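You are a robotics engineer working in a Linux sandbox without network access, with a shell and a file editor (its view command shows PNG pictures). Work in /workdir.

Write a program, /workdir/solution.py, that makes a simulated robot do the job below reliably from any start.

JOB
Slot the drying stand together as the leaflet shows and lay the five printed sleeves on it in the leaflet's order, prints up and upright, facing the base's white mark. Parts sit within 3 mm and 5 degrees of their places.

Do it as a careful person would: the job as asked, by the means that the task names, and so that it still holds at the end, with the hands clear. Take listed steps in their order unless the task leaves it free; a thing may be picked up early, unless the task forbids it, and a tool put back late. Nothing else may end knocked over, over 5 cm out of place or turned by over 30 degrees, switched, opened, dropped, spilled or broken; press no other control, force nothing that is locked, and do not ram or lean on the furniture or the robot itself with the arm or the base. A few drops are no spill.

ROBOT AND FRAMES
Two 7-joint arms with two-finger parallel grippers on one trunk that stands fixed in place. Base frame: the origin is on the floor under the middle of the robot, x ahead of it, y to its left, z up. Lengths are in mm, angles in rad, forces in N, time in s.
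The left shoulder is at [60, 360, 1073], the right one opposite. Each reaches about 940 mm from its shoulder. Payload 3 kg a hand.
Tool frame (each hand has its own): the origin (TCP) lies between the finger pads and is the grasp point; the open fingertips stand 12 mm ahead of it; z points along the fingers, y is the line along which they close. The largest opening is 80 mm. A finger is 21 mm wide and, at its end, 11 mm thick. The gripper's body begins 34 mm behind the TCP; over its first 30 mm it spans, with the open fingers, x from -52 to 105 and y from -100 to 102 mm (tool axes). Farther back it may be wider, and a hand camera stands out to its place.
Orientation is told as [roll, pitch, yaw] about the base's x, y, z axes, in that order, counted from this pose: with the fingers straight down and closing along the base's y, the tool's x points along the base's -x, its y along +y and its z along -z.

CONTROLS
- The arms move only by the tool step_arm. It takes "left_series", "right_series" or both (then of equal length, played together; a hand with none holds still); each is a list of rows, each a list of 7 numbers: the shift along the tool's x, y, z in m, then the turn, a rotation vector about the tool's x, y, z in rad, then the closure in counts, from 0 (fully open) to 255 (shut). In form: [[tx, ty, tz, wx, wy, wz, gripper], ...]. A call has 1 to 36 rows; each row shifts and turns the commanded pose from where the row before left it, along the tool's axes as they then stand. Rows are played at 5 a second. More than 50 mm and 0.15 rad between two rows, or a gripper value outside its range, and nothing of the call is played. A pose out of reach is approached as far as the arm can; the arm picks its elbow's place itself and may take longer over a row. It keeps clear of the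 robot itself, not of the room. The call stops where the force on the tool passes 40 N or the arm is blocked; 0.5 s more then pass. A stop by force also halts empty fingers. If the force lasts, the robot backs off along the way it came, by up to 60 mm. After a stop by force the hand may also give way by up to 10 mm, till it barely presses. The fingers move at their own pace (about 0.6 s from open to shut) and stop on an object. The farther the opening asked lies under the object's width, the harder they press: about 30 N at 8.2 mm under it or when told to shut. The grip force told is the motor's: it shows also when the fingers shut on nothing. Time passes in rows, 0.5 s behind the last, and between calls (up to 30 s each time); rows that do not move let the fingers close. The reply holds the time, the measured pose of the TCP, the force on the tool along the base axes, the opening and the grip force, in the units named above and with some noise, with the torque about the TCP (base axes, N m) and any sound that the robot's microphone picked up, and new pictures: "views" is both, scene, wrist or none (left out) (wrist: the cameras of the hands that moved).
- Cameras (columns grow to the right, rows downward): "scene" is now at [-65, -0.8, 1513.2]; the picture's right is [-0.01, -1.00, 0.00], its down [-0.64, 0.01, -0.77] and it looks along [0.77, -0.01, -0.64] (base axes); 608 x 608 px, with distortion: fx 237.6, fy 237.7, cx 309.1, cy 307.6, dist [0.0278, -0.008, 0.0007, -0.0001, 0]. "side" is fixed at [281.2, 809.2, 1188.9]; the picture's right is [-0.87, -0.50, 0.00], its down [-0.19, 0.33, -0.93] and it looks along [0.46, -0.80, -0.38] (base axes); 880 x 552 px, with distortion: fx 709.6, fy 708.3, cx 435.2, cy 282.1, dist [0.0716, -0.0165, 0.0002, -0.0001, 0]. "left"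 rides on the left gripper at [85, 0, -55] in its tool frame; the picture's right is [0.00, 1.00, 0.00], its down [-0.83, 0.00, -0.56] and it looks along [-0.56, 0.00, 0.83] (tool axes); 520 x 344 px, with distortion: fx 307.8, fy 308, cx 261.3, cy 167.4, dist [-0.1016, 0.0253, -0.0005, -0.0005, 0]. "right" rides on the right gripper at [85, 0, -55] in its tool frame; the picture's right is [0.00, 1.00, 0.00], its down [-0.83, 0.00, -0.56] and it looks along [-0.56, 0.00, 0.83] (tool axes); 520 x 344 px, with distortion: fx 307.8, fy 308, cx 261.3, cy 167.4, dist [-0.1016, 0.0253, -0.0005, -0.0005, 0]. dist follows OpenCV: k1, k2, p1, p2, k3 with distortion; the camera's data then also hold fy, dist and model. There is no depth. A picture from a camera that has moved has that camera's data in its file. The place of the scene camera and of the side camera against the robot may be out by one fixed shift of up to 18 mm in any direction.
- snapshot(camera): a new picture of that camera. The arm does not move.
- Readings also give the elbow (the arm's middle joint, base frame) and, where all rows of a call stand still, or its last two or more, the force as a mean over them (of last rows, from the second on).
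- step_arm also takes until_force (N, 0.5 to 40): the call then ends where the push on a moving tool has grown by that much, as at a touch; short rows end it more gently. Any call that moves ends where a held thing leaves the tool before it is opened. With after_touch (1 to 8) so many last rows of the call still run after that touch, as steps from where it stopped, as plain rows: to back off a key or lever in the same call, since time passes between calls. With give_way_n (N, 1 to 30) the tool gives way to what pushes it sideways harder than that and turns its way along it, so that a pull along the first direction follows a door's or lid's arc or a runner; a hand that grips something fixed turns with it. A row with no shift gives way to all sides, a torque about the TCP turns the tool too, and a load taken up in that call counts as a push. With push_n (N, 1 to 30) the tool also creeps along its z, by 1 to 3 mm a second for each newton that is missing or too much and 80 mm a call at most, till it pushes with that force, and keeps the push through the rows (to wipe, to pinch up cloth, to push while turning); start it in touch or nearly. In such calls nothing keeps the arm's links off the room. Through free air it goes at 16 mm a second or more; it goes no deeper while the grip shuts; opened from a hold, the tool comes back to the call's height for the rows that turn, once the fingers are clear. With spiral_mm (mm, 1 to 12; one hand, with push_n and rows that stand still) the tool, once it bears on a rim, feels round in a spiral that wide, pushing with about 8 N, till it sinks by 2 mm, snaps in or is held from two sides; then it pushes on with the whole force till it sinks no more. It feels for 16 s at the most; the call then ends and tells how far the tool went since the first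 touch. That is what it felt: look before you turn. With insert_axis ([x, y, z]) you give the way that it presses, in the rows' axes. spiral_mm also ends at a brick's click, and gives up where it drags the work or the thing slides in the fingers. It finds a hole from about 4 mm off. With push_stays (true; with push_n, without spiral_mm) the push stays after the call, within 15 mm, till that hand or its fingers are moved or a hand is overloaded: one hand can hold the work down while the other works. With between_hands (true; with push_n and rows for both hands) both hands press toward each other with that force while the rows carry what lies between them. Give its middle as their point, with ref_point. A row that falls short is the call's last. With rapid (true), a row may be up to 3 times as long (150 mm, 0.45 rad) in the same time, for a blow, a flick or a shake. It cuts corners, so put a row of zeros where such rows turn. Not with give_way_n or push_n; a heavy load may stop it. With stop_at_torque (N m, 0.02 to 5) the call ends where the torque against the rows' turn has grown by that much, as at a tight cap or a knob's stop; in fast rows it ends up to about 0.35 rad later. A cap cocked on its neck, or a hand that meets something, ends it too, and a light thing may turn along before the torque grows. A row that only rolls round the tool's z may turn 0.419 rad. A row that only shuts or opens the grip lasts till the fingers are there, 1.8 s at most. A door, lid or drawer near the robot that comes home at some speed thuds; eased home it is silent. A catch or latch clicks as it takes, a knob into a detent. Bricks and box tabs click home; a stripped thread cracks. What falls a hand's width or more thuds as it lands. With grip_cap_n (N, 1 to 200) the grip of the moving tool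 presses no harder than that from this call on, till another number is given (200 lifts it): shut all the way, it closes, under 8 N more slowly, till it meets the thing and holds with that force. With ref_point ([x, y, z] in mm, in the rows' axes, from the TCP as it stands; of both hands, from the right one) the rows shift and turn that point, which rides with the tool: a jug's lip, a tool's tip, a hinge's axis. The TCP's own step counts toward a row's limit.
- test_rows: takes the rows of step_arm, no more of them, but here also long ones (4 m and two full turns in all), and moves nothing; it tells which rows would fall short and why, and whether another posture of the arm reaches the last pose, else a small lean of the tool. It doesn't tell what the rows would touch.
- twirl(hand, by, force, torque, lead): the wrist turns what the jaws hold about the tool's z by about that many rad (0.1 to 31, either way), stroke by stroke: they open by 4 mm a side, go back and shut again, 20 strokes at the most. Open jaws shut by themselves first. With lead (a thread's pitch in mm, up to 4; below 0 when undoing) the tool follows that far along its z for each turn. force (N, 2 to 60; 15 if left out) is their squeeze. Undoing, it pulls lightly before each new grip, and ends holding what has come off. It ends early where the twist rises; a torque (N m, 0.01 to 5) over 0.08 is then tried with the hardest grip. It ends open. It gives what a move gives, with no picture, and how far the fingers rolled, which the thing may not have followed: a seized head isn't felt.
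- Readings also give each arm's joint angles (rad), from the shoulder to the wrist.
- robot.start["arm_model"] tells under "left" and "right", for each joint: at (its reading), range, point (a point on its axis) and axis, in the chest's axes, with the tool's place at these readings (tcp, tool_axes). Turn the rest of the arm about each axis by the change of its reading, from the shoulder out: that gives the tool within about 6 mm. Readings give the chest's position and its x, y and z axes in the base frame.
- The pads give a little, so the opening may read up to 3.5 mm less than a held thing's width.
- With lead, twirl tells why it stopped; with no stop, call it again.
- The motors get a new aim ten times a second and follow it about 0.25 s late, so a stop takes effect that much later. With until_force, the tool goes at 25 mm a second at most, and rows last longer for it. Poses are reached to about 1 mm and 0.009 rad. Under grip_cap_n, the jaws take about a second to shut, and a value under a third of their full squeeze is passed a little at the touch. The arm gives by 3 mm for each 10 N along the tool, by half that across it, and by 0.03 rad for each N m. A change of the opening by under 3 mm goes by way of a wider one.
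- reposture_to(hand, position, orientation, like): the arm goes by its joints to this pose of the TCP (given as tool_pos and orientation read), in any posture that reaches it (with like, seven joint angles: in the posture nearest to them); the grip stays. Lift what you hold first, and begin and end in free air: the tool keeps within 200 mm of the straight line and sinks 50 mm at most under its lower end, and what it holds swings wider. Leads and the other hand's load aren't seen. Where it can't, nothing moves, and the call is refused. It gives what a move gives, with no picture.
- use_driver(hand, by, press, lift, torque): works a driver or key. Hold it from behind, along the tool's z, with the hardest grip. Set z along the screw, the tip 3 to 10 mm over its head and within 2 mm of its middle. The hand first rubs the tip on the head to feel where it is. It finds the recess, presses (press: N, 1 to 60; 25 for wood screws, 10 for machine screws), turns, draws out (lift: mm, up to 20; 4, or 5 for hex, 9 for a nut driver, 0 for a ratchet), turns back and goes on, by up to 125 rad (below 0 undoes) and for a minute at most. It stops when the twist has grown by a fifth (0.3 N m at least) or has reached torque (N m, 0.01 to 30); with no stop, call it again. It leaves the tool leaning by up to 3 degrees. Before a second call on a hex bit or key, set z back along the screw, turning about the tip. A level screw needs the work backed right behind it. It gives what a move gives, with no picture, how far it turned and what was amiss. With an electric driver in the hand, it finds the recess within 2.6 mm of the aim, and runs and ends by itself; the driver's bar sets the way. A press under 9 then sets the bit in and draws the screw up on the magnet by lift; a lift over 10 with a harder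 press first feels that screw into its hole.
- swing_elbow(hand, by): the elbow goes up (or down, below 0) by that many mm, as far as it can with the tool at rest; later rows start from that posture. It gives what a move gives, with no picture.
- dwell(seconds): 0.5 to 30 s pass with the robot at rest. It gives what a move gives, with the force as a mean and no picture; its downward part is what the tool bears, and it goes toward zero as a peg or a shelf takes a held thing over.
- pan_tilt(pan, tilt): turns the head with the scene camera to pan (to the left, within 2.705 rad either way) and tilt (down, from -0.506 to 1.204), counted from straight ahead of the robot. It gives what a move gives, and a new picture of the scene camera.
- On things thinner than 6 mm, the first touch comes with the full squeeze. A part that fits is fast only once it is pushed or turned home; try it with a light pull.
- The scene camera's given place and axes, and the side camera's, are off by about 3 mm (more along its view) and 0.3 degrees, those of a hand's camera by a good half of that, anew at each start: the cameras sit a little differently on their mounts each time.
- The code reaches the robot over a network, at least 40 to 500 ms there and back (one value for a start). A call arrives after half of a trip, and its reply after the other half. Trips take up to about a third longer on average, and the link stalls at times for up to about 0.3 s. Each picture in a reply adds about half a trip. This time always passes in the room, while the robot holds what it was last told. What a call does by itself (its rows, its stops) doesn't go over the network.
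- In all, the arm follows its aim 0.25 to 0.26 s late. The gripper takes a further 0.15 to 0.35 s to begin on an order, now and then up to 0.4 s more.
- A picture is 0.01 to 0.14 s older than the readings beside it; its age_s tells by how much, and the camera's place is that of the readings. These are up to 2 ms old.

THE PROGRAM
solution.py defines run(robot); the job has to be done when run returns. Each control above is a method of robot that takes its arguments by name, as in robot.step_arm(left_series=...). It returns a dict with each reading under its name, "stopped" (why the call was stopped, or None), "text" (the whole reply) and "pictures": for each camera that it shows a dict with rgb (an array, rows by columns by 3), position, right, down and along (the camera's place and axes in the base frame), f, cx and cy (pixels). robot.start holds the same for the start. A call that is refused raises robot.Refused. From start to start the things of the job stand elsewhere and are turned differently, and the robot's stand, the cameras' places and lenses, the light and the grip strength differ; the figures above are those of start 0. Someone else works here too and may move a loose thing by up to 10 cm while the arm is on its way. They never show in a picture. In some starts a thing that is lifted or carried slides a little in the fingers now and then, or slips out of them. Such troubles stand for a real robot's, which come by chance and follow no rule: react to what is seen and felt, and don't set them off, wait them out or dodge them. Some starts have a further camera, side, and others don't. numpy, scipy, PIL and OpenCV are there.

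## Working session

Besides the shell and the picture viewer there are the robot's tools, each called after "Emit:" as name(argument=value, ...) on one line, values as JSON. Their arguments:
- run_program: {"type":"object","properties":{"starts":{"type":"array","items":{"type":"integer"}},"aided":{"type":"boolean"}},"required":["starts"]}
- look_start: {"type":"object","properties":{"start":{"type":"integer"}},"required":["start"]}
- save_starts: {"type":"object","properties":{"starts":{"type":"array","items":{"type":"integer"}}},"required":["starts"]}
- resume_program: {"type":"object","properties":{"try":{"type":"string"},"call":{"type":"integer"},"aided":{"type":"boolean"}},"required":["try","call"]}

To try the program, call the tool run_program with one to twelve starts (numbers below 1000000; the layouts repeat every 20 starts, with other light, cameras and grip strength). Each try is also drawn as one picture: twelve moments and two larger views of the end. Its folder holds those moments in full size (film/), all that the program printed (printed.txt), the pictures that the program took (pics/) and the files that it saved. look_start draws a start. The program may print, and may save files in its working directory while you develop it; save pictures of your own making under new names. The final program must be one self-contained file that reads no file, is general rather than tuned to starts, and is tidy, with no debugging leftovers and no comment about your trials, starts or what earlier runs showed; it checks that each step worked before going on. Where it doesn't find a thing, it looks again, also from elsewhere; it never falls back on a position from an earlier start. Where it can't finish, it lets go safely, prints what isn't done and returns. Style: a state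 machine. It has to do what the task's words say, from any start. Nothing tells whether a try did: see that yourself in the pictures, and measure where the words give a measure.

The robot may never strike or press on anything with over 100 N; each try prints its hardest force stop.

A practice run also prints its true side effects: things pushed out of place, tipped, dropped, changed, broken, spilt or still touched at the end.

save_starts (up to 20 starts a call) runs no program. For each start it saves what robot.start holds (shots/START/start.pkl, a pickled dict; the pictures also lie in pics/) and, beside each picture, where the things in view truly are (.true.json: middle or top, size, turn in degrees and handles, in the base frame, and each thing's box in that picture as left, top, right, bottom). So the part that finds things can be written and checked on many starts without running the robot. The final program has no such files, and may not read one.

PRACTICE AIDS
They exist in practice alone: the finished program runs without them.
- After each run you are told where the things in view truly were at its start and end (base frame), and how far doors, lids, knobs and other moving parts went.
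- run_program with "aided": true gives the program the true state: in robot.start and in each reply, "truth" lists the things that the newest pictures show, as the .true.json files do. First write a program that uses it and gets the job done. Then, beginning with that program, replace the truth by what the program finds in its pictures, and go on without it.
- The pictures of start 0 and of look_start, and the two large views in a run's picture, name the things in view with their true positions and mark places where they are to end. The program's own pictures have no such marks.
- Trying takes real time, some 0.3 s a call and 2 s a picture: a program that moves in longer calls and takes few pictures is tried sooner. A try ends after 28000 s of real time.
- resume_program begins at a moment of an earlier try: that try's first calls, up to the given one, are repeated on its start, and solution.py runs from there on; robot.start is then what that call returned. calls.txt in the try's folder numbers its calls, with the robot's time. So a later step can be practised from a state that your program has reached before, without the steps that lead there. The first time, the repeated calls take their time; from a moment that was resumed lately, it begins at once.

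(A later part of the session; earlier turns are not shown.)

```bash
cd /workdir && cat src/a_head.py src/b_geometry.py src/c_shapes.py src/d_vision.py
```

```text
"""Builds the drying stand and lays the printed sleeves on it.

Every part has a small solid model.  Its pose comes from fitting the model's edges to the
pictures of the two hand cameras, which are first calibrated on the stand's base.  A state
machine picks, carries, seats and checks one part after the other, in the leaflet's order.
Lengths are in mm, angles in rad, poses are 4 x 4 matrices in the robot's base frame.
"""
import contextlib
import functools
import itertools
from collections import namedtuple
from enum import Enum

import cv2
import numpy as np
from scipy.fft import fft2, ifft2
from scipy.spatial.transform import Rotation

# ---------------------------------------------------------------------------- poses

UP = np.array([0.0, 0.0, 1.0])


def pose(rotation=np.eye(3), position=(0, 0, 0)):
    matrix = np.eye(4)
    matrix[:3, :3] = rotation
    matrix[:3, 3] = position
    return matrix


def shift(x=0.0, y=0.0, z=0.0):
    return pose(position=(x, y, z))


def turn(axis, angle):
    return pose(Rotation.from_euler(axis, angle).as_matrix())


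def inverse(matrix):
    return pose(matrix[:3, :3].T, -matrix[:3, :3].T @ matrix[:3, 3])


def apply(matrix, points):
    return np.asarray(points, float) @ matrix[:3, :3].T + matrix[:3, 3]


def from_twist(twist):
    return pose(Rotation.from_rotvec(twist[3:]).as_matrix(), twist[:3])


def to_twist(matrix):
    return np.r_[matrix[:3, 3], Rotation.from_matrix(matrix[:3, :3]).as_rotvec()]


def apart(first, second):
    """Distance and angle between two poses."""
    twist = to_twist(inverse(first) @ second)
    return np.linalg.norm(twist[:3]), np.linalg.norm(twist[3:])


def heading(matrix):
    return np.arctan2(matrix[1, 0], matrix[0, 0])


def unit(vectors):
    return vectors / np.maximum(np.linalg.norm(vectors, axis=-1, keepdims=True), 1e-9)


def wrap(angle):
    return (angle + np.pi) % (2 * np.pi) - np.pi


# ---------------------------------------------------------------------------- solid models

class Shape:
    """A counter-clockwise outline in the x-z plane, drawn out along y, with lines printed on top."""

    CELL, BORDER = 0.5, 40.0

    def __init__(self, outline, width, prints=(), spacing=3.0):
        outline = np.array(outline, float)
        self.low = np.array([outline[:, 0].min(), -width / 2, outline[:, 1].min()])
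        self.high = np.array([outline[:, 0].max(), width / 2, outline[:, 1].max()])
        self.middle, self.radius = (self.low + self.high) / 2, np.linalg.norm(self.high - self.low) / 2
        self._sample_edges(outline, width, prints, spacing)
        self._map_distances(outline)

    def _sample_edges(self, outline, width, prints, spacing):
        """Points on all edges, each with its two faces' normals and the spans of those faces."""
        corners = np.insert(outline, 1, 0.0, axis=1)
        runs = np.roll(corners, -1, axis=0) - corners
        normals = unit(np.cross(runs, [0.0, 1.0, 0.0])) * -1
        across = np.array([0.0, 1.0, 0.0])
        depth = min(20.0, self.high[2] - self.low[2])
        edges = []
        for i, (corner, run, normal) in enumerate(zip(corners, runs, normals)):
            for side in (-across, across):
                edges.append((corner + side * width / 2, run, normal, side, -side * width, -normal * depth))
            edges.append((corner - across * width / 2, across * width, normal, normals[i - 1], run, -runs[i - 1]))
        for line in prints:
            line = np.insert(np.array(line, float), 2, self.high[2], axis=1)
            for start, run in zip(line[:-1], np.diff(line, axis=0)):
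                span = 20 * unit(np.cross(run, UP))
                edges.append((start, run, UP, UP, span, -span))
        rows = []
        for index, (start, run, *faces) in enumerate(edges):
            count = int(np.linalg.norm(run) / spacing + 0.3)
            rows += [np.r_[index, start + run * (k + 0.5) / count, unit(run), np.ravel(faces)] for k in range(count)]
        rows = np.array(rows)
        self.edge = rows[:, 0].astype(int)
        self.points, self.tangents = rows[:, 1:4], rows[:, 4:7]
        self.normals, self.spans = rows[:, 7:13].reshape(-1, 2, 3), rows[:, 13:19].reshape(-1, 2, 3)

    def section(self, x, breadth):
        """The bottom and the top of the outline over a stretch along it."""
        first, last = np.round((x + np.array([-breadth, breadth]) / 2 - self.origin[0]) / self.CELL).astype(int)
        return self.origin[1] + self.CELL * np.flatnonzero(self.distances[:, first:last].min(axis=1) <= 0)[[0, -1]]

    def _map_distances(self, outline):
        self.origin = self.low[::2] - self.BORDER
        size = ((self.high[::2] + self.BORDER - self.origin) / self.CELL).astype(int) + 1
        inside = np.zeros(size[::-1], np.uint8)
        cv2.fillPoly(inside, [np.round((outline - self.origin) / self.CELL).astype(np.int32)], 1)
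        outer, inner = (cv2.distanceTransform(mask, cv2.DIST_L2, 5) for mask in (1 - inside, inside))
        self.distances = (outer - np.maximum(inner - 1, 0)) * self.CELL

    def distance(self, points):
        """Signed distance of points in the shape's frame from its surface."""
        cell = np.round((points[..., ::2] - self.origin) / self.CELL).astype(int)
        rows, columns = self.distances.shape
        mapped = np.clip(cell, 0, (columns - 1, rows - 1))
        flat = self.distances[mapped[..., 1], mapped[..., 0]] + self.CELL * np.abs(cell - mapped).max(axis=-1)
        side = np.abs(points[..., 1]) - self.high[1]
        return np.where((flat > 0) & (side > 0), np.hypot(flat, side), np.maximum(flat, side))

    def hides(self, eye, points, margin):
        """Which lines of sight from the eye to the points pass the shape nearer than the margin."""
        runs = eye - points
        runs = np.where(np.abs(runs) < 1e-6, 1e-6, runs)
        first, second = (self.low - margin - points) / runs, (self.high + margin - points) / runs
        enter = np.maximum(np.minimum(first, second).max(axis=1), 0.0)
        leave = np.minimum(np.maximum(first, second).min(axis=1), 1.0)
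        hidden = enter < leave
        if hidden.any():
            along = enter[hidden, None] + (leave - enter)[hidden, None] * np.linspace(0.02, 0.98, 20)
            probes = points[hidden, None] + along[..., None] * runs[hidden, None]
            hidden[hidden] = self.distance(probes).min(axis=1) < margin
        return hidden


def box(length, width, bottom, top, **options):
    half = length / 2
    return Shape([(-half, bottom), (half, bottom), (half, top), (-half, top)], width, **options)


def rectangle(x, y, length, width):
    corners = ((-1, -1), (1, -1), (1, 1), (-1, 1), (-1, -1))
    return [(x + i * length / 2, y + j * width / 2) for i, j in corners]


def circle(x, y, radius):
    return [(x + radius * np.cos(a), y + radius * np.sin(a)) for a in np.linspace(0, 2 * np.pi, 25)]


def notches(places, level, depth):
    """Outline points of chamfered notches, cut upward (depth > 0) or downward from an edge."""
    way = np.sign(depth)
    profile = ((-7.1, 0), (-5.1, 2 * way), (-5.1, depth), (5.1, depth), (5.1, 2 * way), (7.1, 0))
    return [(x + way * along, level + up) for x in places for along, up in profile]


SLAT_THICKNESS = 9.0
SLOTS = (100.0, 0.0, -100.0)
TAB_DEPTH = 11.5
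VALLEYS = 84.7 - 50.0 * np.arange(5)
VALLEY_HEIGHT = 33.5
SLOPE = np.radians(30)
BASE_HEIGHT = 27.0
MARK = (0.0, -125.0, 90.0, 14.0)

BASE = box(296, 270, -BASE_HEIGHT, 0, prints=[rectangle(0, y, 121.0, 10.0) for y in SLOTS] + [rectangle(*MARK)])
BEARER = Shape([(-148, TAB_DEPTH), (-60, TAB_DEPTH), (-60, 1.5), (-58.5, 0), (58.5, 0), (60, 1.5), (60, TAB_DEPTH),
                (148, TAB_DEPTH), (148, 47.5), *notches((133, 70, -70, -133), 47.5, -16), (-148, 47.5)], SLAT_THICKNESS)
RAIL = Shape([(-135, 0), *notches(SLOTS[::-1], 0, 12), (135, 0), (135, 55.5), (122.8, 55.5),
              *[point for x in VALLEYS[:-1] for point in ((x, VALLEY_HEIGHT), (x - 12.5, VALLEY_HEIGHT + 21.65))],
              (VALLEYS[-1], VALLEY_HEIGHT), (-121.8, 44.7), (-135, 44.7)], SLAT_THICKNESS)
GUARD = Shape([(-135, 0), *notches(SLOTS[::-1], 0, 12), (135, 0), (135, 48), (127, 56), (-127, 56), (-135, 48)],
              SLAT_THICKNESS)
SLEEVE = box(250, 44, 0, 3, prints=[[(-84, y), (100, y)] for y in (-17.8, 17.8)]
             + [[(x, -9), (x, 9)] for x in (-92.2, 108.0)] + [circle(x, 0, 14) for x in (-71, 87)])
PANEL = (125.0, -101.0, 78.0, 68.0)
LEAFLET = box(420, 297, -3, 0, prints=[rectangle(*PANEL)], spacing=8)
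LEAFLET_LEAN = np.radians(62)


class Body:
    """A shape at a pose."""

    def __init__(self, name, shape, place):
        self.name, self.shape, self.pose = name, shape, place

    @property
    def middle(self):
        return apply(self.pose, self.shape.middle)

    @property
    def points(self):
        return apply(self.pose, self.shape.points)

    def at(self, place):
        return Body(self.name, self.shape, place)

    def distance(self, points):
        return self.shape.distance(apply(inverse(self.pose), points))

    def hides(self, eye, points, margin):
        back = inverse(self.pose)
        return self.shape.hides(apply(back, eye), apply(back, points), margin)


class Cluster:
    """The shape of bodies that move as one, in the frame of the first."""

    def __init__(self, bodies):
        self.members = [body.at(inverse(bodies[0].pose) @ body.pose) for body in bodies]
        self.points = np.vstack([member.points for member in self.members])
        self.tangents, self.normals, self.spans = (
            np.concatenate([getattr(member.shape, name) @ member.pose[:3, :3].T for member in self.members])
            for name in ("tangents", "normals", "spans"))

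    def hides(self, eye, points, margin):
        return np.any([member.hides(eye, points, margin) for member in self.members], axis=0)


FINGER = Shape([(0, 12), (0, -36), (32, -36), (32, -32), (11, 12)], 21)
BUMP = Shape([(0, 16), (0, 11), (11, 11), (11, 16)], 21)
PALM = Shape([(-24, -34), (-32, -64), (-32, -104), (32, -104), (32, -64), (24, -34)], 204, spacing=8)
WRIST = box(100, 100, -290, -104, spacing=8)
HAND_BOX = box(26, 30, -80, -34, spacing=8)
HAND_CAMERA = box(36, 30, -84, -46, spacing=8)


def gripper(tool, opening):
    """The solids of a hand at a tool pose; the hand's own camera comes last."""
    fingers = [Body("finger", FINGER, tool @ turn("z", side * np.pi / 2) @ shift(opening / 2)) for side in (-1, 1)]
    return fingers + [Body("palm", PALM, tool), Body("wrist", WRIST, tool), Body("box", HAND_BOX, tool @ shift(-40)),
                      Body("camera", HAND_CAMERA, tool @ shift(88))]


def gap(bodies, others):
    """The least distance between two groups of bodies."""
    pairs = [(a, b) for a in bodies for b in others
             if a.distance(b.middle) < b.shape.radius + 30 and b.distance(a.middle) < a.shape.radius + 30]
    return min([30.0] + [min(a.distance(b.points).min(), b.distance(a.points).min()) for a, b in pairs])


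# ---------------------------------------------------------------------------- pictures and model fitting

def sample(image, pixels):
    flat = pixels.reshape(-1, 2).astype(np.float32)
    padded = np.vstack([flat, np.zeros((-len(flat) % 1024, 2), np.float32)]).reshape(-1, 1024, 2)
    values = cv2.remap(image, padded, None, cv2.INTER_LINEAR, borderMode=cv2.BORDER_REPLICATE)
    return values.reshape(padded.shape[0] * 1024, -1)[:len(flat)].reshape(*pixels.shape[:-1], -1)


class Mount:
    """A camera's two fixed errors: a bias of its told place in the base frame, and its seat on the mount."""

    PLAY = np.array([3.0, 3.0, 3.0, 0.006, 0.006, 0.006])

    def __init__(self):
        self.bias, self.seat = np.eye(4), np.eye(4)

    def place(self, told):
        return pose(self.bias[:3, :3].T @ told[:3, :3], told[:3, 3] - self.bias[:3, 3]) @ self.seat


class View:
    """A picture with its lens, its place and the robot's solids that stand in the way."""

    def __init__(self, picture, mount, blockers=(), shrink=1):
        self.picture, self.mount, self.blockers = picture, mount, list(blockers)
        axes = np.column_stack([picture["right"], picture["down"], picture["along"]])
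        self.told = pose(Rotation.from_matrix(axes).as_matrix(), picture["position"])
        self.focal = np.array([picture["f"], picture.get("fy", picture["f"])]) / shrink
        self.centre = (np.array([picture["cx"], picture["cy"]]) + 0.5) / shrink - 0.5
        self.lens = np.array(picture.get("dist", np.zeros(5)), float)
        self.rgb = cv2.resize(np.float32(picture["rgb"]), None, fx=1 / shrink, fy=1 / shrink, interpolation=cv2.INTER_AREA)
        self.size = np.array(self.rgb.shape[1::-1])
        self.blurred = functools.lru_cache(4)(functools.partial(cv2.GaussianBlur, self.rgb, (0, 0)))
        self.slopes = [cv2.Sobel(self.blurred(0.6), cv2.CV_32F, 1 - k, k, scale=1 / 8) for k in (0, 1)]
        self.faint = 0.8 + 2.0 * np.percentile(np.linalg.norm(self.slopes[0], axis=2), 30)

    @property
    def pose(self):
        return self.mount.place(self.told)

    def close_up(self):
        """The view with coarser pixels, which suit a thing right under the camera."""
        return View(self.picture, self.mount, self.blockers, shrink=3)

    def pixels(self, seen):
        """Pixels of points given in the camera's frame."""
        depth = np.maximum(seen[..., 2], 1.0)
        x, y = np.clip(seen[..., 0] / depth, -1.8, 1.8), np.clip(seen[..., 1] / depth, -1.8, 1.8)
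        k1, k2, p1, p2, k3 = self.lens
        r2 = x * x + y * y
        radial = 1 + r2 * (k1 + r2 * (k2 + r2 * k3))
        bent = [x * radial + 2 * p1 * x * y + p2 * (r2 + 2 * x * x), y * radial + p1 * (r2 + 2 * y * y) + 2 * p2 * x * y]
        return np.stack(bent, axis=-1) * self.focal + self.centre

    def project(self, points):
        return self.pixels(apply(inverse(self.pose), points))

    def shows(self, pixels, border=4):
        return np.all((pixels > border) & (pixels < self.size - 1 - border), axis=-1)

    def rays(self, pixels):
        matrix = np.array([[self.focal[0], 0, self.centre[0]], [0, self.focal[1], self.centre[1]], [0, 0, 1]])
        flat = cv2.undistortPoints(np.reshape(pixels, (-1, 1, 2)).astype(float), matrix, self.lens).reshape(-1, 2)
        return unit(np.c_[flat, np.ones(len(flat))] @ self.pose[:3, :3].T)

    def on_level(self, pixels, height):
        rays, eye = self.rays(pixels), self.pose[:3, 3]
        return eye + rays * ((height - eye[2]) / np.minimum(rays[:, 2], -1e-3))[:, None]

    def clear(self, points, others=()):
        """Which points lie in the picture with nothing known in front of them."""
        free = self.shows(self.project(points))
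        for bodies, margin in ((others, 1.2), (self.blockers, 4.0)):
            for body in bodies:
                free[free] = ~body.hides(self.pose[:3, 3], points[free], margin)
        return free

    def contrast(self, pixels, normals):
        """Strength of the picture's edges that run square to the normals."""
        along_x, along_y = (sample(slope, pixels) for slope in self.slopes)
        square = along_x * normals[..., :1] + along_y * normals[..., 1:]
        slanted = along_y * normals[..., :1] - along_x * normals[..., 1:]
        return np.maximum(np.linalg.norm(square, axis=-1) - 0.5 * np.linalg.norm(slanted, axis=-1), 0)


def visible_edges(view, body, others):
    """The indices of the body's edge points that the view shows, and how far to trust each."""
    shape = body.shape
    eye = apply(inverse(body.pose), view.pose[:3, 3])
    facing = np.einsum("nkj,nj->nk", shape.normals, eye - shape.points) > 0
    index = np.flatnonzero(facing.any(axis=1))
    index = index[view.clear(apply(body.pose, shape.points[index]), [b for b in others if b is not body])]
    index = index[~shape.hides(eye, shape.points[index] + 0.6 * shape.normals[index].sum(axis=1), 0.0)]
    pixels, normals = edge_pixels(view, body, index)
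    far_sides = view.project(apply(body.pose, shape.points[index, None] + shape.spans[index]))
    breadth = np.abs(np.einsum("nkj,nj->nk", far_sides - pixels[:, None], normals))
    breadth = np.where(facing[index], breadth, 99.0).min(axis=1)
    return index, np.clip((breadth - 1.5) / 3.0, 0.15, 1.0)


def edge_pixels(view, body, index):
    points = body.shape.points[index]
    pixels = view.project(apply(body.pose, points))
    along = unit(view.project(apply(body.pose, points + 0.2 * body.shape.tangents[index])) - pixels)
    return pixels, np.stack([-along[:, 1], along[:, 0]], axis=1)


def nearest_edges(view, pixels, normals, reach):
    """For each pixel: how far along its normal the best edge of the picture lies, and its strength."""
    steps = np.arange(-reach - 0.5, reach + 0.51, 0.5)
    line = pixels[:, None] + steps[:, None] * normals[:, None]
    along = np.stack([-normals[:, 1], normals[:, 0]], axis=1)[:, None]
    strength = np.mean([view.contrast(line + k * along, normals[:, None]) for k in (-1, 0, 1)], axis=0)
    before, here, after = strength[:, :-2], strength[:, 1:-1], strength[:, 2:]
    merit = np.sqrt(here) * ((here >= before) & (here > after)) * np.exp(-(steps[1:-1] / reach) ** 2)
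    best = np.arange(len(pixels)), merit.argmax(axis=1)
    bend = np.minimum(before[best] - 2 * here[best] + after[best], -1e-6)
    offset = steps[1:-1][best[1]] + np.clip(0.25 * (before[best] - after[best]) / bend, -0.5, 0.5)
    return offset, np.where(merit[best] > 0, here[best], 0.0)


def fit(views, freedoms, others=(), mounts=(), reaches=(4, 3, 2, 2)):
    """Moves bodies, and the seats of the given mounts, till the models' edges meet the pictures'.

    freedoms gives, for each body, how far it may be off along and about its own axes.
    """
    bodies = list(freedoms)
    scene = bodies + [body for body in others if body not in bodies]
    anchors = [body.pose.copy() for body in bodies] + [np.eye(4)] * len(mounts)
    spread = np.concatenate([*freedoms.values(), *[Mount.PLAY] * len(mounts)])
    stiffness = 1 / np.maximum(spread, 1e-5) ** 2
    for reach in reaches:
        matches = []
        for view, (slot, body) in itertools.product(views, enumerate(bodies)):
            index, trust = visible_edges(view, body, scene)
            if len(index):
                pixels, normals = edge_pixels(view, body, index)
                offset, strength = nearest_edges(view, pixels, normals, reach)
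                trust = trust * np.clip((strength - view.faint) / (3 * view.faint), 0, 1)
                matches.append((view, slot, body.shape.points[index], pixels + offset[:, None] * normals, normals, trust))
        for _ in range(3):
            places = [body.pose for body in bodies] + [mount.seat for mount in mounts]
            drift = np.concatenate([to_twist(inverse(a) @ b) for a, b in zip(anchors, places)])
            matrix, pull = np.diag(stiffness), -stiffness * drift
            for view, slot, points, found, normals, trust in matches:
                relative = inverse(view.pose) @ bodies[slot].pose
                seen = apply(relative, points)
                pixels = view.pixels(seen)
                miss = np.sum((found - pixels) * normals, axis=1)
                rate = np.stack([np.sum((view.pixels(seen + 0.01 * axis) - pixels) * normals, axis=1) / 0.01
                                 for axis in np.eye(3)], axis=1)
                local = rate @ relative[:3, :3]
                rows = np.zeros((len(points), len(spread)))
                rows[:, 6 * slot:6 * slot + 6] = np.c_[local, np.cross(points, local)]
                if view.mount in mounts:
                    column = 6 * (len(bodies) + mounts.index(view.mount))
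                    rows[:, column:column + 6] = -np.c_[rate, np.cross(seen, rate)]
                weight = trust / (1 + (miss / (0.25 * reach)) ** 2) ** 2
                matrix += rows.T @ (rows * weight[:, None])
                pull += rows.T @ (weight * miss)
            steps = np.linalg.solve(matrix, pull).reshape(-1, 6)
            for body, step in zip(bodies, steps):
                body.pose = body.pose @ from_twist(step)
            for mount, step in zip(mounts, steps[len(bodies):]):
                mount.seat = mount.seat @ from_twist(step)


def agreement(views, body, others=()):
    """The share of the body's visible edges that the pictures bear out, and how many points that rests on.

    The few edges across a part count as much as the many along it, for they alone fix its place lengthwise.
    """
    met, total = np.zeros(2), np.zeros(2)
    for view in views:
        index, trust = visible_edges(view, body, others)
        if len(index):
            offset, strength = nearest_edges(view, *edge_pixels(view, body, index), 2)
            across = (np.abs(body.shape.tangents[index, 0]) < 0.7).astype(int)
            met += np.bincount(across, trust * (np.abs(offset) < 0.9) * (strength > view.faint), 2)
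            total += np.bincount(across, trust, 2)
    return np.mean((met + 6 * met.sum() / max(total.sum(), 1.0)) / (total + 6)), total.sum()


def direction_field(view, frame, grid, level, cell):
    """The picture's edges as they would lie on a level of the frame: doubled angles of up to unit length."""
    points = apply(frame, np.dstack([grid, np.full(grid.shape[:2], level)]))
    pixels = view.project(points)
    middle = len(grid) // 2
    stride = np.linalg.norm(pixels[middle, middle] - pixels[middle - 1, middle - 1]) / np.sqrt(2)
    flat = sample(view.blurred(round(float(np.clip(0.5 * stride, 0.4, 4.0)), 1)), pixels)
    slope = cv2.Sobel(flat, cv2.CV_32F, 1, 0, scale=1 / 8) + 1j * cv2.Sobel(flat, cv2.CV_32F, 0, 1, scale=1 / 8)
    field = np.sum(slope * slope, axis=2)
    return field / (np.abs(field) + (2 * view.faint + 4) ** 2) * view.shows(pixels, 2)


def search(views, body, frame, reach, angles, cell, count=8):
    """The likeliest poses of a body that may have slid in the frame's x-y plane and turned about its z."""
    shape, rest = body.shape, inverse(frame) @ body.pose
    eyes = [apply(inverse(body.pose), view.pose[:3, 3]) for view in views]
    facing = np.mean([np.einsum("nkj,nj->nk", shape.normals, eye - shape.points) > 0 for eye in eyes], axis=0) > 0.4
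    outward = (shape.normals @ rest[2, :3]) * np.sign(apply(inverse(frame), views[0].pose[:3, 3])[2]) > 0.3
    tangents = shape.tangents @ rest[:3, :3].T
    used = (facing & outward).any(axis=1) & (np.abs(tangents[:, 2]) < 0.6)
    if not used.any():
        return []
    points, tangents = apply(rest, shape.points[used]), tangents[used]
    places, directions = points[:, 0] + 1j * points[:, 1], unit(tangents[:, :2]) @ [1j, -1]
    crossing = np.abs(shape.tangents[used, 0]) < 0.5
    weights = np.where(crossing, np.sqrt(np.clip(np.sum(~crossing) / max(np.sum(crossing), 1), 1, 9)), 1.0)
    levels = np.round(points[:, 2] / (3 * cell)).astype(int)

    size = cv2.getOptimalDFTSize(int(2 * (reach + np.abs(places).max()) / cell) + 2)
    steps = (np.arange(size) - size // 2) * cell
    grid = np.dstack(np.meshgrid(steps, steps))
    spectra = {level: fft2(sum(direction_field(view, frame, grid, points[levels == level, 2].mean(), cell)
                               for view in views).astype(np.complex64)) for level in set(levels)}
    best, best_angle = np.full((size, size), -np.inf, np.float32), np.zeros((size, size))
    for angle in angles:
        turned, total = places * np.exp(1j * angle) / cell, 0
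        rows, columns = np.round(turned.imag).astype(int), np.round(turned.real).astype(int)
        marks = weights * (directions * np.exp(1j * angle)) ** 2
        for level, spectrum in spectra.items():
            kernel, here = np.zeros((size, size), np.complex64), levels == level
            np.add.at(kernel, (rows[here], columns[here]), marks[here])
            total = total + spectrum * np.conj(fft2(kernel))
        score = ifft2(total).real
        best_angle[score > best] = angle
        best = np.maximum(best, score)
    best[np.linalg.norm(grid, axis=2) > reach] = -np.inf
    peaks = np.flatnonzero((best == cv2.dilate(best, np.ones((5, 5)))) & (best > 0))
    peaks = peaks[np.argsort(-best.flat[peaks])[:count]]
    return [(best.flat[i] / weights.sum() / len(views),
             frame @ shift(*grid.reshape(-1, 2)[i]) @ turn("z", best_angle.flat[i]) @ rest) for i in peaks]


class Strokes:
    """The straight edges in a picture that no known body accounts for."""

    def __init__(self, view, known):
        self.view, self.eye = view, view.pose[:3, 3]
        explained = np.zeros(view.rgb.shape[:2], np.float32)
        for body in known:
            for pixel in view.project(body.points[visible_edges(view, body, known)[0]]):
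                cv2.circle(explained, np.round(pixel).astype(int), 2, 1, -1)
        channels = [np.uint8(255 * (view.rgb[..., k] / 255) ** 0.6) for k in (0, 2)]
        found = [cv2.createLineSegmentDetector().detect(channel)[0] for channel in channels]
        ends = np.concatenate([lines for lines in found if lines is not None]).reshape(-1, 2, 2)
        ends = ends[sample(explained, np.linspace(ends[:, 0], ends[:, 1], 12)).mean(axis=(0, 2)) < 0.7]
        self.rays = view.rays(ends).reshape(-1, 2, 3)[np.linalg.norm(ends[:, 1] - ends[:, 0], axis=1) > 18]
        layers = np.ones((12, *explained.shape), np.uint8)
        for start, end in ends:
            direction = np.arctan2(*(end - start)[::-1]) * 12 / np.pi
            for layer in (np.floor(direction), np.ceil(direction)):
                cv2.line(layers[int(layer) % 12], np.round(start).astype(int), np.round(end).astype(int), 0)
        self.distances = np.array([cv2.distanceTransform(layer, cv2.DIST_L2, 3) for layer in layers])

    def support(self, points, tangents, tolerance):
        """How well strokes that run the same way meet points of edges in space, from 0 to 1."""
        pixels = self.view.project(points)
        along = self.view.project(points + tangents) - pixels
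        layers = np.round(np.arctan2(along[..., 1], along[..., 0]) * 12 / np.pi).astype(int) % 12
        cells = np.clip(np.round(pixels).astype(int), 0, self.view.size - 1)
        return np.exp(-(self.distances[layers, cells[..., 1], cells[..., 0]] / tolerance) ** 2) * self.view.shows(pixels)

    def on_line(self, ends):
        """Which strokes lie on a line in space."""
        return np.abs(self.rays @ unit(np.cross(*(ends - self.eye)))).max(axis=1) < 0.006


def straight_edges(sketches, wanted, count):
    """Edges in space that the strokes of several pictures agree on, as pairs of ends; wanted tells where they may be."""
    firsts, ends, sources = np.cumsum([0] + [len(sketch.rays) for sketch in sketches]), [], []
    for (i, one), (j, other) in itertools.permutations(enumerate(sketches), 2):
        planes = np.cross(other.rays[:, 0], other.rays[:, 1])
        depths = (planes @ (other.eye - one.eye))[:, None, None] / (np.einsum("pk,sek->pse", planes, one.rays) + 1e-12)
        ends.append((one.eye + depths[..., None] * one.rays).reshape(-1, 2, 3))
        sources.append(np.indices(depths.shape[:2]).reshape(2, -1).T + firsts[[j, i]])
    ends, sources = np.concatenate(ends), np.concatenate(sources)
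    kept = wanted(ends).all(axis=1)
    ends, sources = ends[kept], sources[kept]
    runs, points = ends[:, 1] - ends[:, 0], np.linspace(ends[:, 0], ends[:, 1], 12, axis=1)
    shares = np.sort([sketch.support(points, unit(runs)[:, None], 1.8).mean(axis=1) for sketch in sketches], axis=0)
    merits = shares[-3:].prod(axis=0) * (1 + shares[0]) * np.sqrt(np.minimum(np.linalg.norm(runs, axis=1), 120))
    edges = []
    while len(edges) < count and merits.max(initial=0) > 0:
        edges.append(ends[merits.argmax()])
        merits[np.concatenate([sketch.on_line(edges[-1]) for sketch in sketches])[sources].any(axis=1)] = 0
    return edges


def edge_frame(start, end):
    along = unit(end - start)
    across = unit(np.cross(UP + [1e-3, 0, 0], along))
    return pose(np.column_stack([along, across, np.cross(along, across)]), (start + end) / 2)


def poses_on_edge(shape, edge):
    """The poses that lay any long edge of a shape on an edge in space, rolled and slid in every way."""
    seen, places = np.linalg.norm(edge[1] - edge[0]), []
    for index in np.unique(shape.edge):
        start, end = shape.points[shape.edge == index][[0, -1]]
        length = np.linalg.norm(end - start)
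        if length > max(30, seen - 20):
            slides = (max(length - seen, 0) / 2 + 7) // 5
            places += [shift(5 * k) @ inverse(edge_frame(start, end)) for k in np.arange(-slides, slides + 1)]
    turns = [edge_frame(*ends) @ turn("x", roll) for ends in (edge, edge[::-1]) for roll in np.radians(range(0, 360, 8))]
    return (np.array(turns)[:, None] @ np.reshape(places, (-1, 4, 4))).reshape(-1, 4, 4)


def stroke_scores(sketches, shape, poses):
    """How well the strokes bear out a shape at each of many poses."""
    lengthwise = np.abs(shape.tangents[:, 0]) > 0.99
    index = np.concatenate([some[::max(len(some) // 36, 1)] for some in map(np.flatnonzero, (lengthwise, ~lengthwise))])
    turned = np.swapaxes(poses[:, :3, :3], 1, 2)
    points, tangents = shape.points[index] @ turned + poses[:, None, :3, 3], shape.tangents[index] @ turned
    levels = np.einsum("pkj,pj->pk", shape.normals[index], shape.points[index])
    met = total = 0
    for sketch in sketches:
        eyes = np.einsum("nij,nj->ni", turned, sketch.eye - poses[:, :3, 3])
        facing = (np.einsum("pkj,nj->npk", shape.normals[index], eyes) > levels).any(axis=2)
        met, total = met + np.sum(facing * sketch.support(points, tangents, 3.0), axis=1), total + facing.sum(axis=1)
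    return met / (total + 20)
```

```bash
cd /workdir && cat src/e_hand.py
```

```text
# ---------------------------------------------------------------------------- arms

FINGERS_DOWN = turn("y", np.pi)
CAMERA = shift(85, 0, -55) @ turn("y", -0.598) @ turn("z", np.pi / 2)
UPPER_ARM, FOREARM, WRIST_OFFSET, HAND_LENGTH = 326.6, 392.7, 88.0, 207.0
STRETCH = 708.0
HAND_BALLS = np.array([(0, -32, -12, 28), (0, 32, -12, 28), (0, -68, -69, 48), (0, 0, -69, 48), (0, 68, -69, 48),
                       (88, 0, -65, 32), (60, 0, -100, 32), (-40, 0, -57, 28),
                       (0, 0, -135, 55), (0, 0, -200, 58), (0, 0, -265, 55)], float)


class Setback(Exception):
    """A step has not worked."""


def raised(place, by):
    return shift(z=by) @ place


def vantage(target, azimuth, elevation, distance):
    """The tool pose whose camera looks at a point from that way and that far."""
    camera = shift(*target) @ turn("z", azimuth) @ turn("y", np.pi / 2 + elevation) @ turn("z", np.pi / 2)
    return camera @ shift(z=-distance) @ inverse(CAMERA)


def ball_gap(first, second):
    spans = np.linalg.norm(first[:, None, :3] - second[None, :, :3], axis=2)
    return (spans - first[:, None, 3] - second[None, :, 3]).min()


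class Linkage:
    """An arm's joints."""

    def __init__(self, model, chest):
        self.joints = list(zip(model["at"], np.array(model["point"]) + chest, np.array(model["axis"])))
        self.tool = pose(np.transpose(model["tool_axes"]), np.add(model["tcp"], chest))
        self.limits = np.transpose(model["range"])

    def chain(self, angles):
        """The tool's pose at these joint angles, and each joint's axis and place."""
        link, axes, points = np.eye(4), [], []
        for angle, (at, point, axis) in zip(angles, self.joints):
            axes.append(link[:3, :3] @ axis)
            points.append(apply(link, point))
            link = link @ shift(*point) @ from_twist(np.r_[0, 0, 0, (angle - at) * axis]) @ shift(*-point)
        return link @ self.tool, np.array(axes), np.array(points)

    def follow(self, angles, goal, free=np.ones(7), rounds=3):
        """The angles at a nearby pose, and the elbow's place.  The arm turns its free joints as little as it can."""
        for _ in range(rounds):
            tool, axes, points = self.chain(angles)
            rates = np.vstack([np.cross(axes, tool[:3, 3] - points).T, axes.T]) * free
            step = np.linalg.pinv(rates) @ np.r_[goal[:3, 3] - tool[:3, 3], to_twist(goal @ inverse(tool))[3:]]
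            angles = angles + step / max(np.abs(step).max() / 0.4, 1)
        return angles, points[3]

    def margin(self, angles, goal):
        """How far the joints are from their limits; below zero also if they do not bring the tool to the goal."""
        arrives = np.dot(apart(self.chain(angles)[0], goal), [1, 100]) < 2
        return np.min([angles - self.limits[0], self.limits[1] - angles]) if arrives else -1.0


class Hand:
    """One arm with its gripper and camera.  Both hands share one dict of the newest readings."""

    def __init__(self, robot, name, readings):
        self.robot, self.name, self.readings = robot, name, readings
        self.linkage = Linkage(readings["arm_model"][name], readings["chest position"])
        self.side = 1 if name == "left" else -1
        self.shoulder = np.array(readings["chest position"]) + [60, 360 * self.side, 0]
        self.mount, self.aim, self.width = Mount(), self.tool, self.opening
        self.home = shift(320, 380 * self.side, 1080) @ FINGERS_DOWN
        self.load = self.hold = None
        self.span = 0.0

    @property
    def tool(self):
        lean = Rotation.from_euler("xyz", self.readings[self.name + "_orientation"]).as_matrix()
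        return pose(lean, self.readings[self.name + "_tool_pos"]) @ FINGERS_DOWN

    @property
    def opening(self):
        return self.readings[self.name + "_opening"]

    @property
    def angles(self):
        return np.array(self.readings[self.name + "_joint angles"])

    @property
    def holding(self):
        return self.load is not None and self.width + 2.5 < self.opening < self.span + 3.5

    def bearing(self, point):
        return np.arctan2(point[1] - self.shoulder[1], point[0] - self.shoulder[0])

    def wrist(self, tool):
        flange = apply(tool, [0, 0, -HAND_LENGTH])
        back = self.shoulder - flange
        return flange + WRIST_OFFSET * unit(back - (back @ tool[:3, 2]) * tool[:3, 2])

    def attitude(self, tool):
        """The tool's heading, counted the way that the last joint can turn, and its lean."""
        rotation = Rotation.from_matrix((tool @ FINGERS_DOWN)[:3, :3])
        spin = 2 * np.arctan2(*rotation.as_quat()[2:])
        middle = self.bearing(self.wrist(tool)) - self.side * np.pi / 4
        return middle + wrap(spin - middle), (Rotation.from_euler("z", -spin) * rotation).as_rotvec()

    def slack(self, tool):
        """How far within its reach the arm is at a pose, in mm."""
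        wrist = self.wrist(tool)
        span = np.linalg.norm(wrist - self.shoulder)
        spin = self.attitude(tool)[0] - self.bearing(wrist) + self.side * np.pi / 4
        return min(STRETCH - span, span - 222, wrist[0] - 150, 200 * (2.7 - abs(spin)))

    def elbow(self, wrist):
        """The highest place of the elbow."""
        span = min(np.linalg.norm(wrist - self.shoulder), UPPER_ARM + FOREARM - 1)
        way = unit(wrist - self.shoulder)
        along = (span ** 2 + UPPER_ARM ** 2 - FOREARM ** 2) / (2 * span)
        return self.shoulder + along * way + np.sqrt(max(UPPER_ARM ** 2 - along ** 2, 0)) * unit(UP - way[2] * way)

    def posture(self, tool, twist=0.0):
        """The joint angles and the elbow's place at a pose, for a twist of the upper arm; with none it is highest."""
        bearing, spin = self.side * self.bearing(self.wrist(tool)), self.side * self.attitude(tool)[0]
        guess = np.array([-bearing - twist, 0.3, twist, 2.0, 0.0, 1.3, spin - bearing])
        return self.linkage.follow(guess, tool, np.array([1, 1, 0, 1, 1, 1, 1]), rounds=10)

    def reaches(self, tool):
        """Whether the arm can take a pose with its elbow up."""
        return self.slack(tool) > 0 and self.linkage.margin(self.posture(tool)[0], tool) > 0.08

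    def balls(self, tool):
        """Balls that wrap the hand and the forearm at a pose."""
        wrist = self.wrist(tool)
        forearm = np.c_[np.linspace(wrist, self.elbow(wrist), 5), np.full(5, 72)]
        return np.vstack([np.c_[apply(tool, HAND_BALLS[:, :3]), HAND_BALLS[:, 3]], forearm])

    def path(self, stations, stride=40.0, swing=0.13):
        """Poses that lead from the last order through the stations."""
        poses = [self.aim]
        for goal in stations:
            start = poses[-1]
            first, last = (np.r_[tool[:3, 3], np.hstack(self.attitude(tool))] for tool in (start, goal))
            change = last - first
            count = max(np.linalg.norm(change[:3]) / stride, (abs(change[3]) + np.linalg.norm(change[4:])) / swing, 1)
            for point in np.linspace(first, last, int(np.ceil(count)) + 1)[1:]:
                poses.append(shift(*point[:3]) @ turn("z", point[3]) @ from_twist(np.r_[0, 0, 0, point[4:]])
                             @ FINGERS_DOWN)
        return poses

    def rows(self, poses):
        closure = int(np.clip(round((80 - self.width) * 255 / 80), 0, 255))
        steps = [to_twist(inverse(a) @ b) / [1000, 1000, 1000, 1, 1, 1] for a, b in zip(poses, poses[1:])]
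        return [[*map(float, step), closure] for step in steps]

    def can_follow(self, stations):
        rows = self.rows(self.path(stations, 300.0, 0.8))
        return "every row is in reach" in self.robot.test_rows(**{self.name + "_series": rows[:36]})["text"]

    def play(self, poses, views="none", **options):
        """Runs through the poses and tells why the arm stopped short, if it did."""
        rows = self.rows(poses)
        for first in range(0, len(rows), 36):
            reply = self.robot.step_arm(**{self.name + "_series": rows[first:first + 36]}, views=views, **options)
            self.readings.update(reply)
            if reply["stopped"]:
                break
        debug.played(self, poses, options, reply)  # dbg
        # The arm's own idea of its aim drifts over long moves; after short ones the readings count for less.
        trust = 1.0 if reply["stopped"] or "push_n" in options else min(apart(poses[0], poses[-1])[0] / 60, 1.0)
        self.aim = poses[-1]
        self.trust_readings(trust)
        if self.load is not None:
            self.load.pose = self.tool @ self.hold
        return reply["stopped"]

    def trust_readings(self, share):
        self.aim = self.aim @ from_twist(share * to_twist(inverse(self.aim) @ self.tool))

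    def move(self, *stations, stride=40.0):
        stopped = self.play(self.path(stations, stride))
        if self.load is not None and not self.holding:
            raise Setback(f"the {self.load.name} has left the fingers")
        if stopped or apart(self.tool, stations[-1])[0] > 12:
            raise Setback(f"the {self.name} arm has not arrived: {stopped}")

    def elbow_room(self, tool, angles, elbow):
        """How much farther the elbow may stray: outward, where the room is unknown, or aside from its highest place."""
        wrist = self.wrist(tool)
        if abs(angles[2]) > 1.5 or self.linkage.margin(angles, tool) < 0.05:
            return -1000.0
        outward = max(395, self.side * wrist[1]) - self.side * elbow[1]
        return min(outward, 130 - np.linalg.norm(elbow - self.elbow(wrist)))

    def better_posture(self, tool, angles, elbow):
        """Joint angles that are worth changing to at a pose, or None."""
        room = self.elbow_room(tool, angles, elbow)
        if room >= 0:
            return None
        postures = [self.posture(tool, twist) for twist in (0, -0.15, 0.15, -0.3, 0.3)]
        best = max(postures, key=lambda posture: min(self.elbow_room(tool, *posture), 40))
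        return best[0] if self.elbow_room(tool, *best) > room + 25 else None

    def fly(self, stations):
        """A long move through free air.  The elbow drifts as the hand turns, and is put back before it strays."""
        poses, angles, leg = self.path(stations, 40.0, 0.12), self.angles, []
        for last, tool in zip(poses, poses[1:]):
            angles, elbow = self.linkage.follow(angles, tool)
            leg.append(tool)
            strays = abs(unit(tool[:3, 3] - last[:3, 3])[2]) < 0.95 and self.better_posture(tool, angles, elbow) is not None
            if strays or len(leg) == 15 or tool is poses[-1]:
                self.move(*leg, stride=45)
                if strays:
                    self.right_elbow()
                angles, leg = self.angles, []

    def right_elbow(self):
        """Takes a better posture where the hand is, if there is one."""
        elbow = np.array(self.readings[self.name + "_elbow"])
        with contextlib.suppress(self.robot.Refused):
            if self.elbow(self.wrist(self.tool))[2] - elbow[2] > 50:
                self.readings.update(self.robot.swing_elbow(hand=self.name, by=300))
                debug.say("  swung", elbow, self.readings[self.name + "_elbow"], self.angles, self.readings["text"][:100])  # dbg
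            angles = self.better_posture(self.tool, *self.linkage.follow(self.angles, self.tool))
            if angles is not None:
                self.readings.update(self.robot.reposture_to(
                    hand=self.name, position=self.readings[self.name + "_tool_pos"],
                    orientation=self.readings[self.name + "_orientation"], like=angles.tolist()))
                debug.say("  swing", elbow, self.readings[self.name + "_elbow"], self.angles, (angles - self.angles).round(2), self.readings["t"])  # dbg
        self.trust_readings(1.0)

    def settle(self, goal, within):
        """Goes to a pose and corrects what the readings show to be left over."""
        for _ in range(5):
            self.move(goal, stride=15)
            distance, angle = apart(self.tool, goal)
            if distance < within and angle < within / 130:
                break
            self.trust_readings(0.6)

    def feel(self, goal, force, stride=3.0):
        """Creeps toward a pose till it is there or meets something; tells whether it met something."""
        return bool(self.play(self.path([goal], stride, 0.03), until_force=force))

    def jaws(self, width):
        self.width = width
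        self.play([self.aim] * 4)

    def close_in(self, body, grip):
        """Brings the open fingers down on both sides of a body; tells whether they get there."""
        tool = body.pose @ grip.tool
        if self.feel(tool @ shift(z=-grip.overlap - 4), 5, stride=5):
            return False
        self.settle(tool @ shift(z=-grip.overlap - 4), within=1.0)
        if self.feel(tool, 5) and apply(inverse(self.tool), tool[:3, 3])[2] > grip.overlap - 2:
            return False
        aside = apply(inverse(self.tool), tool[:3, 3])[1]
        if abs(aside) > 1.2:
            self.trust_readings(1.0)
            self.move(self.aim @ shift(y=aside))
        return True

    def grasp(self, body, grip):
        """Shuts the fingers on a body, which centres it between them."""
        self.jaws(max(grip.span - (5.0 if body.shape is SLEEVE else 9.0), 0))
        x, _, z = apply(inverse(self.tool) @ body.pose, grip.held[:3, 3])
        self.load, self.hold, self.span = body, shift(x, 0, z) @ inverse(grip.held), grip.span
        body.pose = self.tool @ self.hold

    def release(self, width):
        self.load = None
        self.jaws(width)

    def let_go(self):
        """Opens the fingers a little and draws them back from whatever they are at."""
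        self.release(min(max(self.width, self.opening + 6), 80))
        if apart(self.tool, self.home)[0] > 20:
            self.play(self.path([self.aim @ shift(z=-35)], 10))

    def look(self, other):
        self.play([self.aim] * 2, views="wrist")
        blockers = gripper(self.tool, self.opening)[:2] + gripper(other.tool, other.opening)
        return View(self.readings["pictures"][self.name], self.mount, blockers)
```

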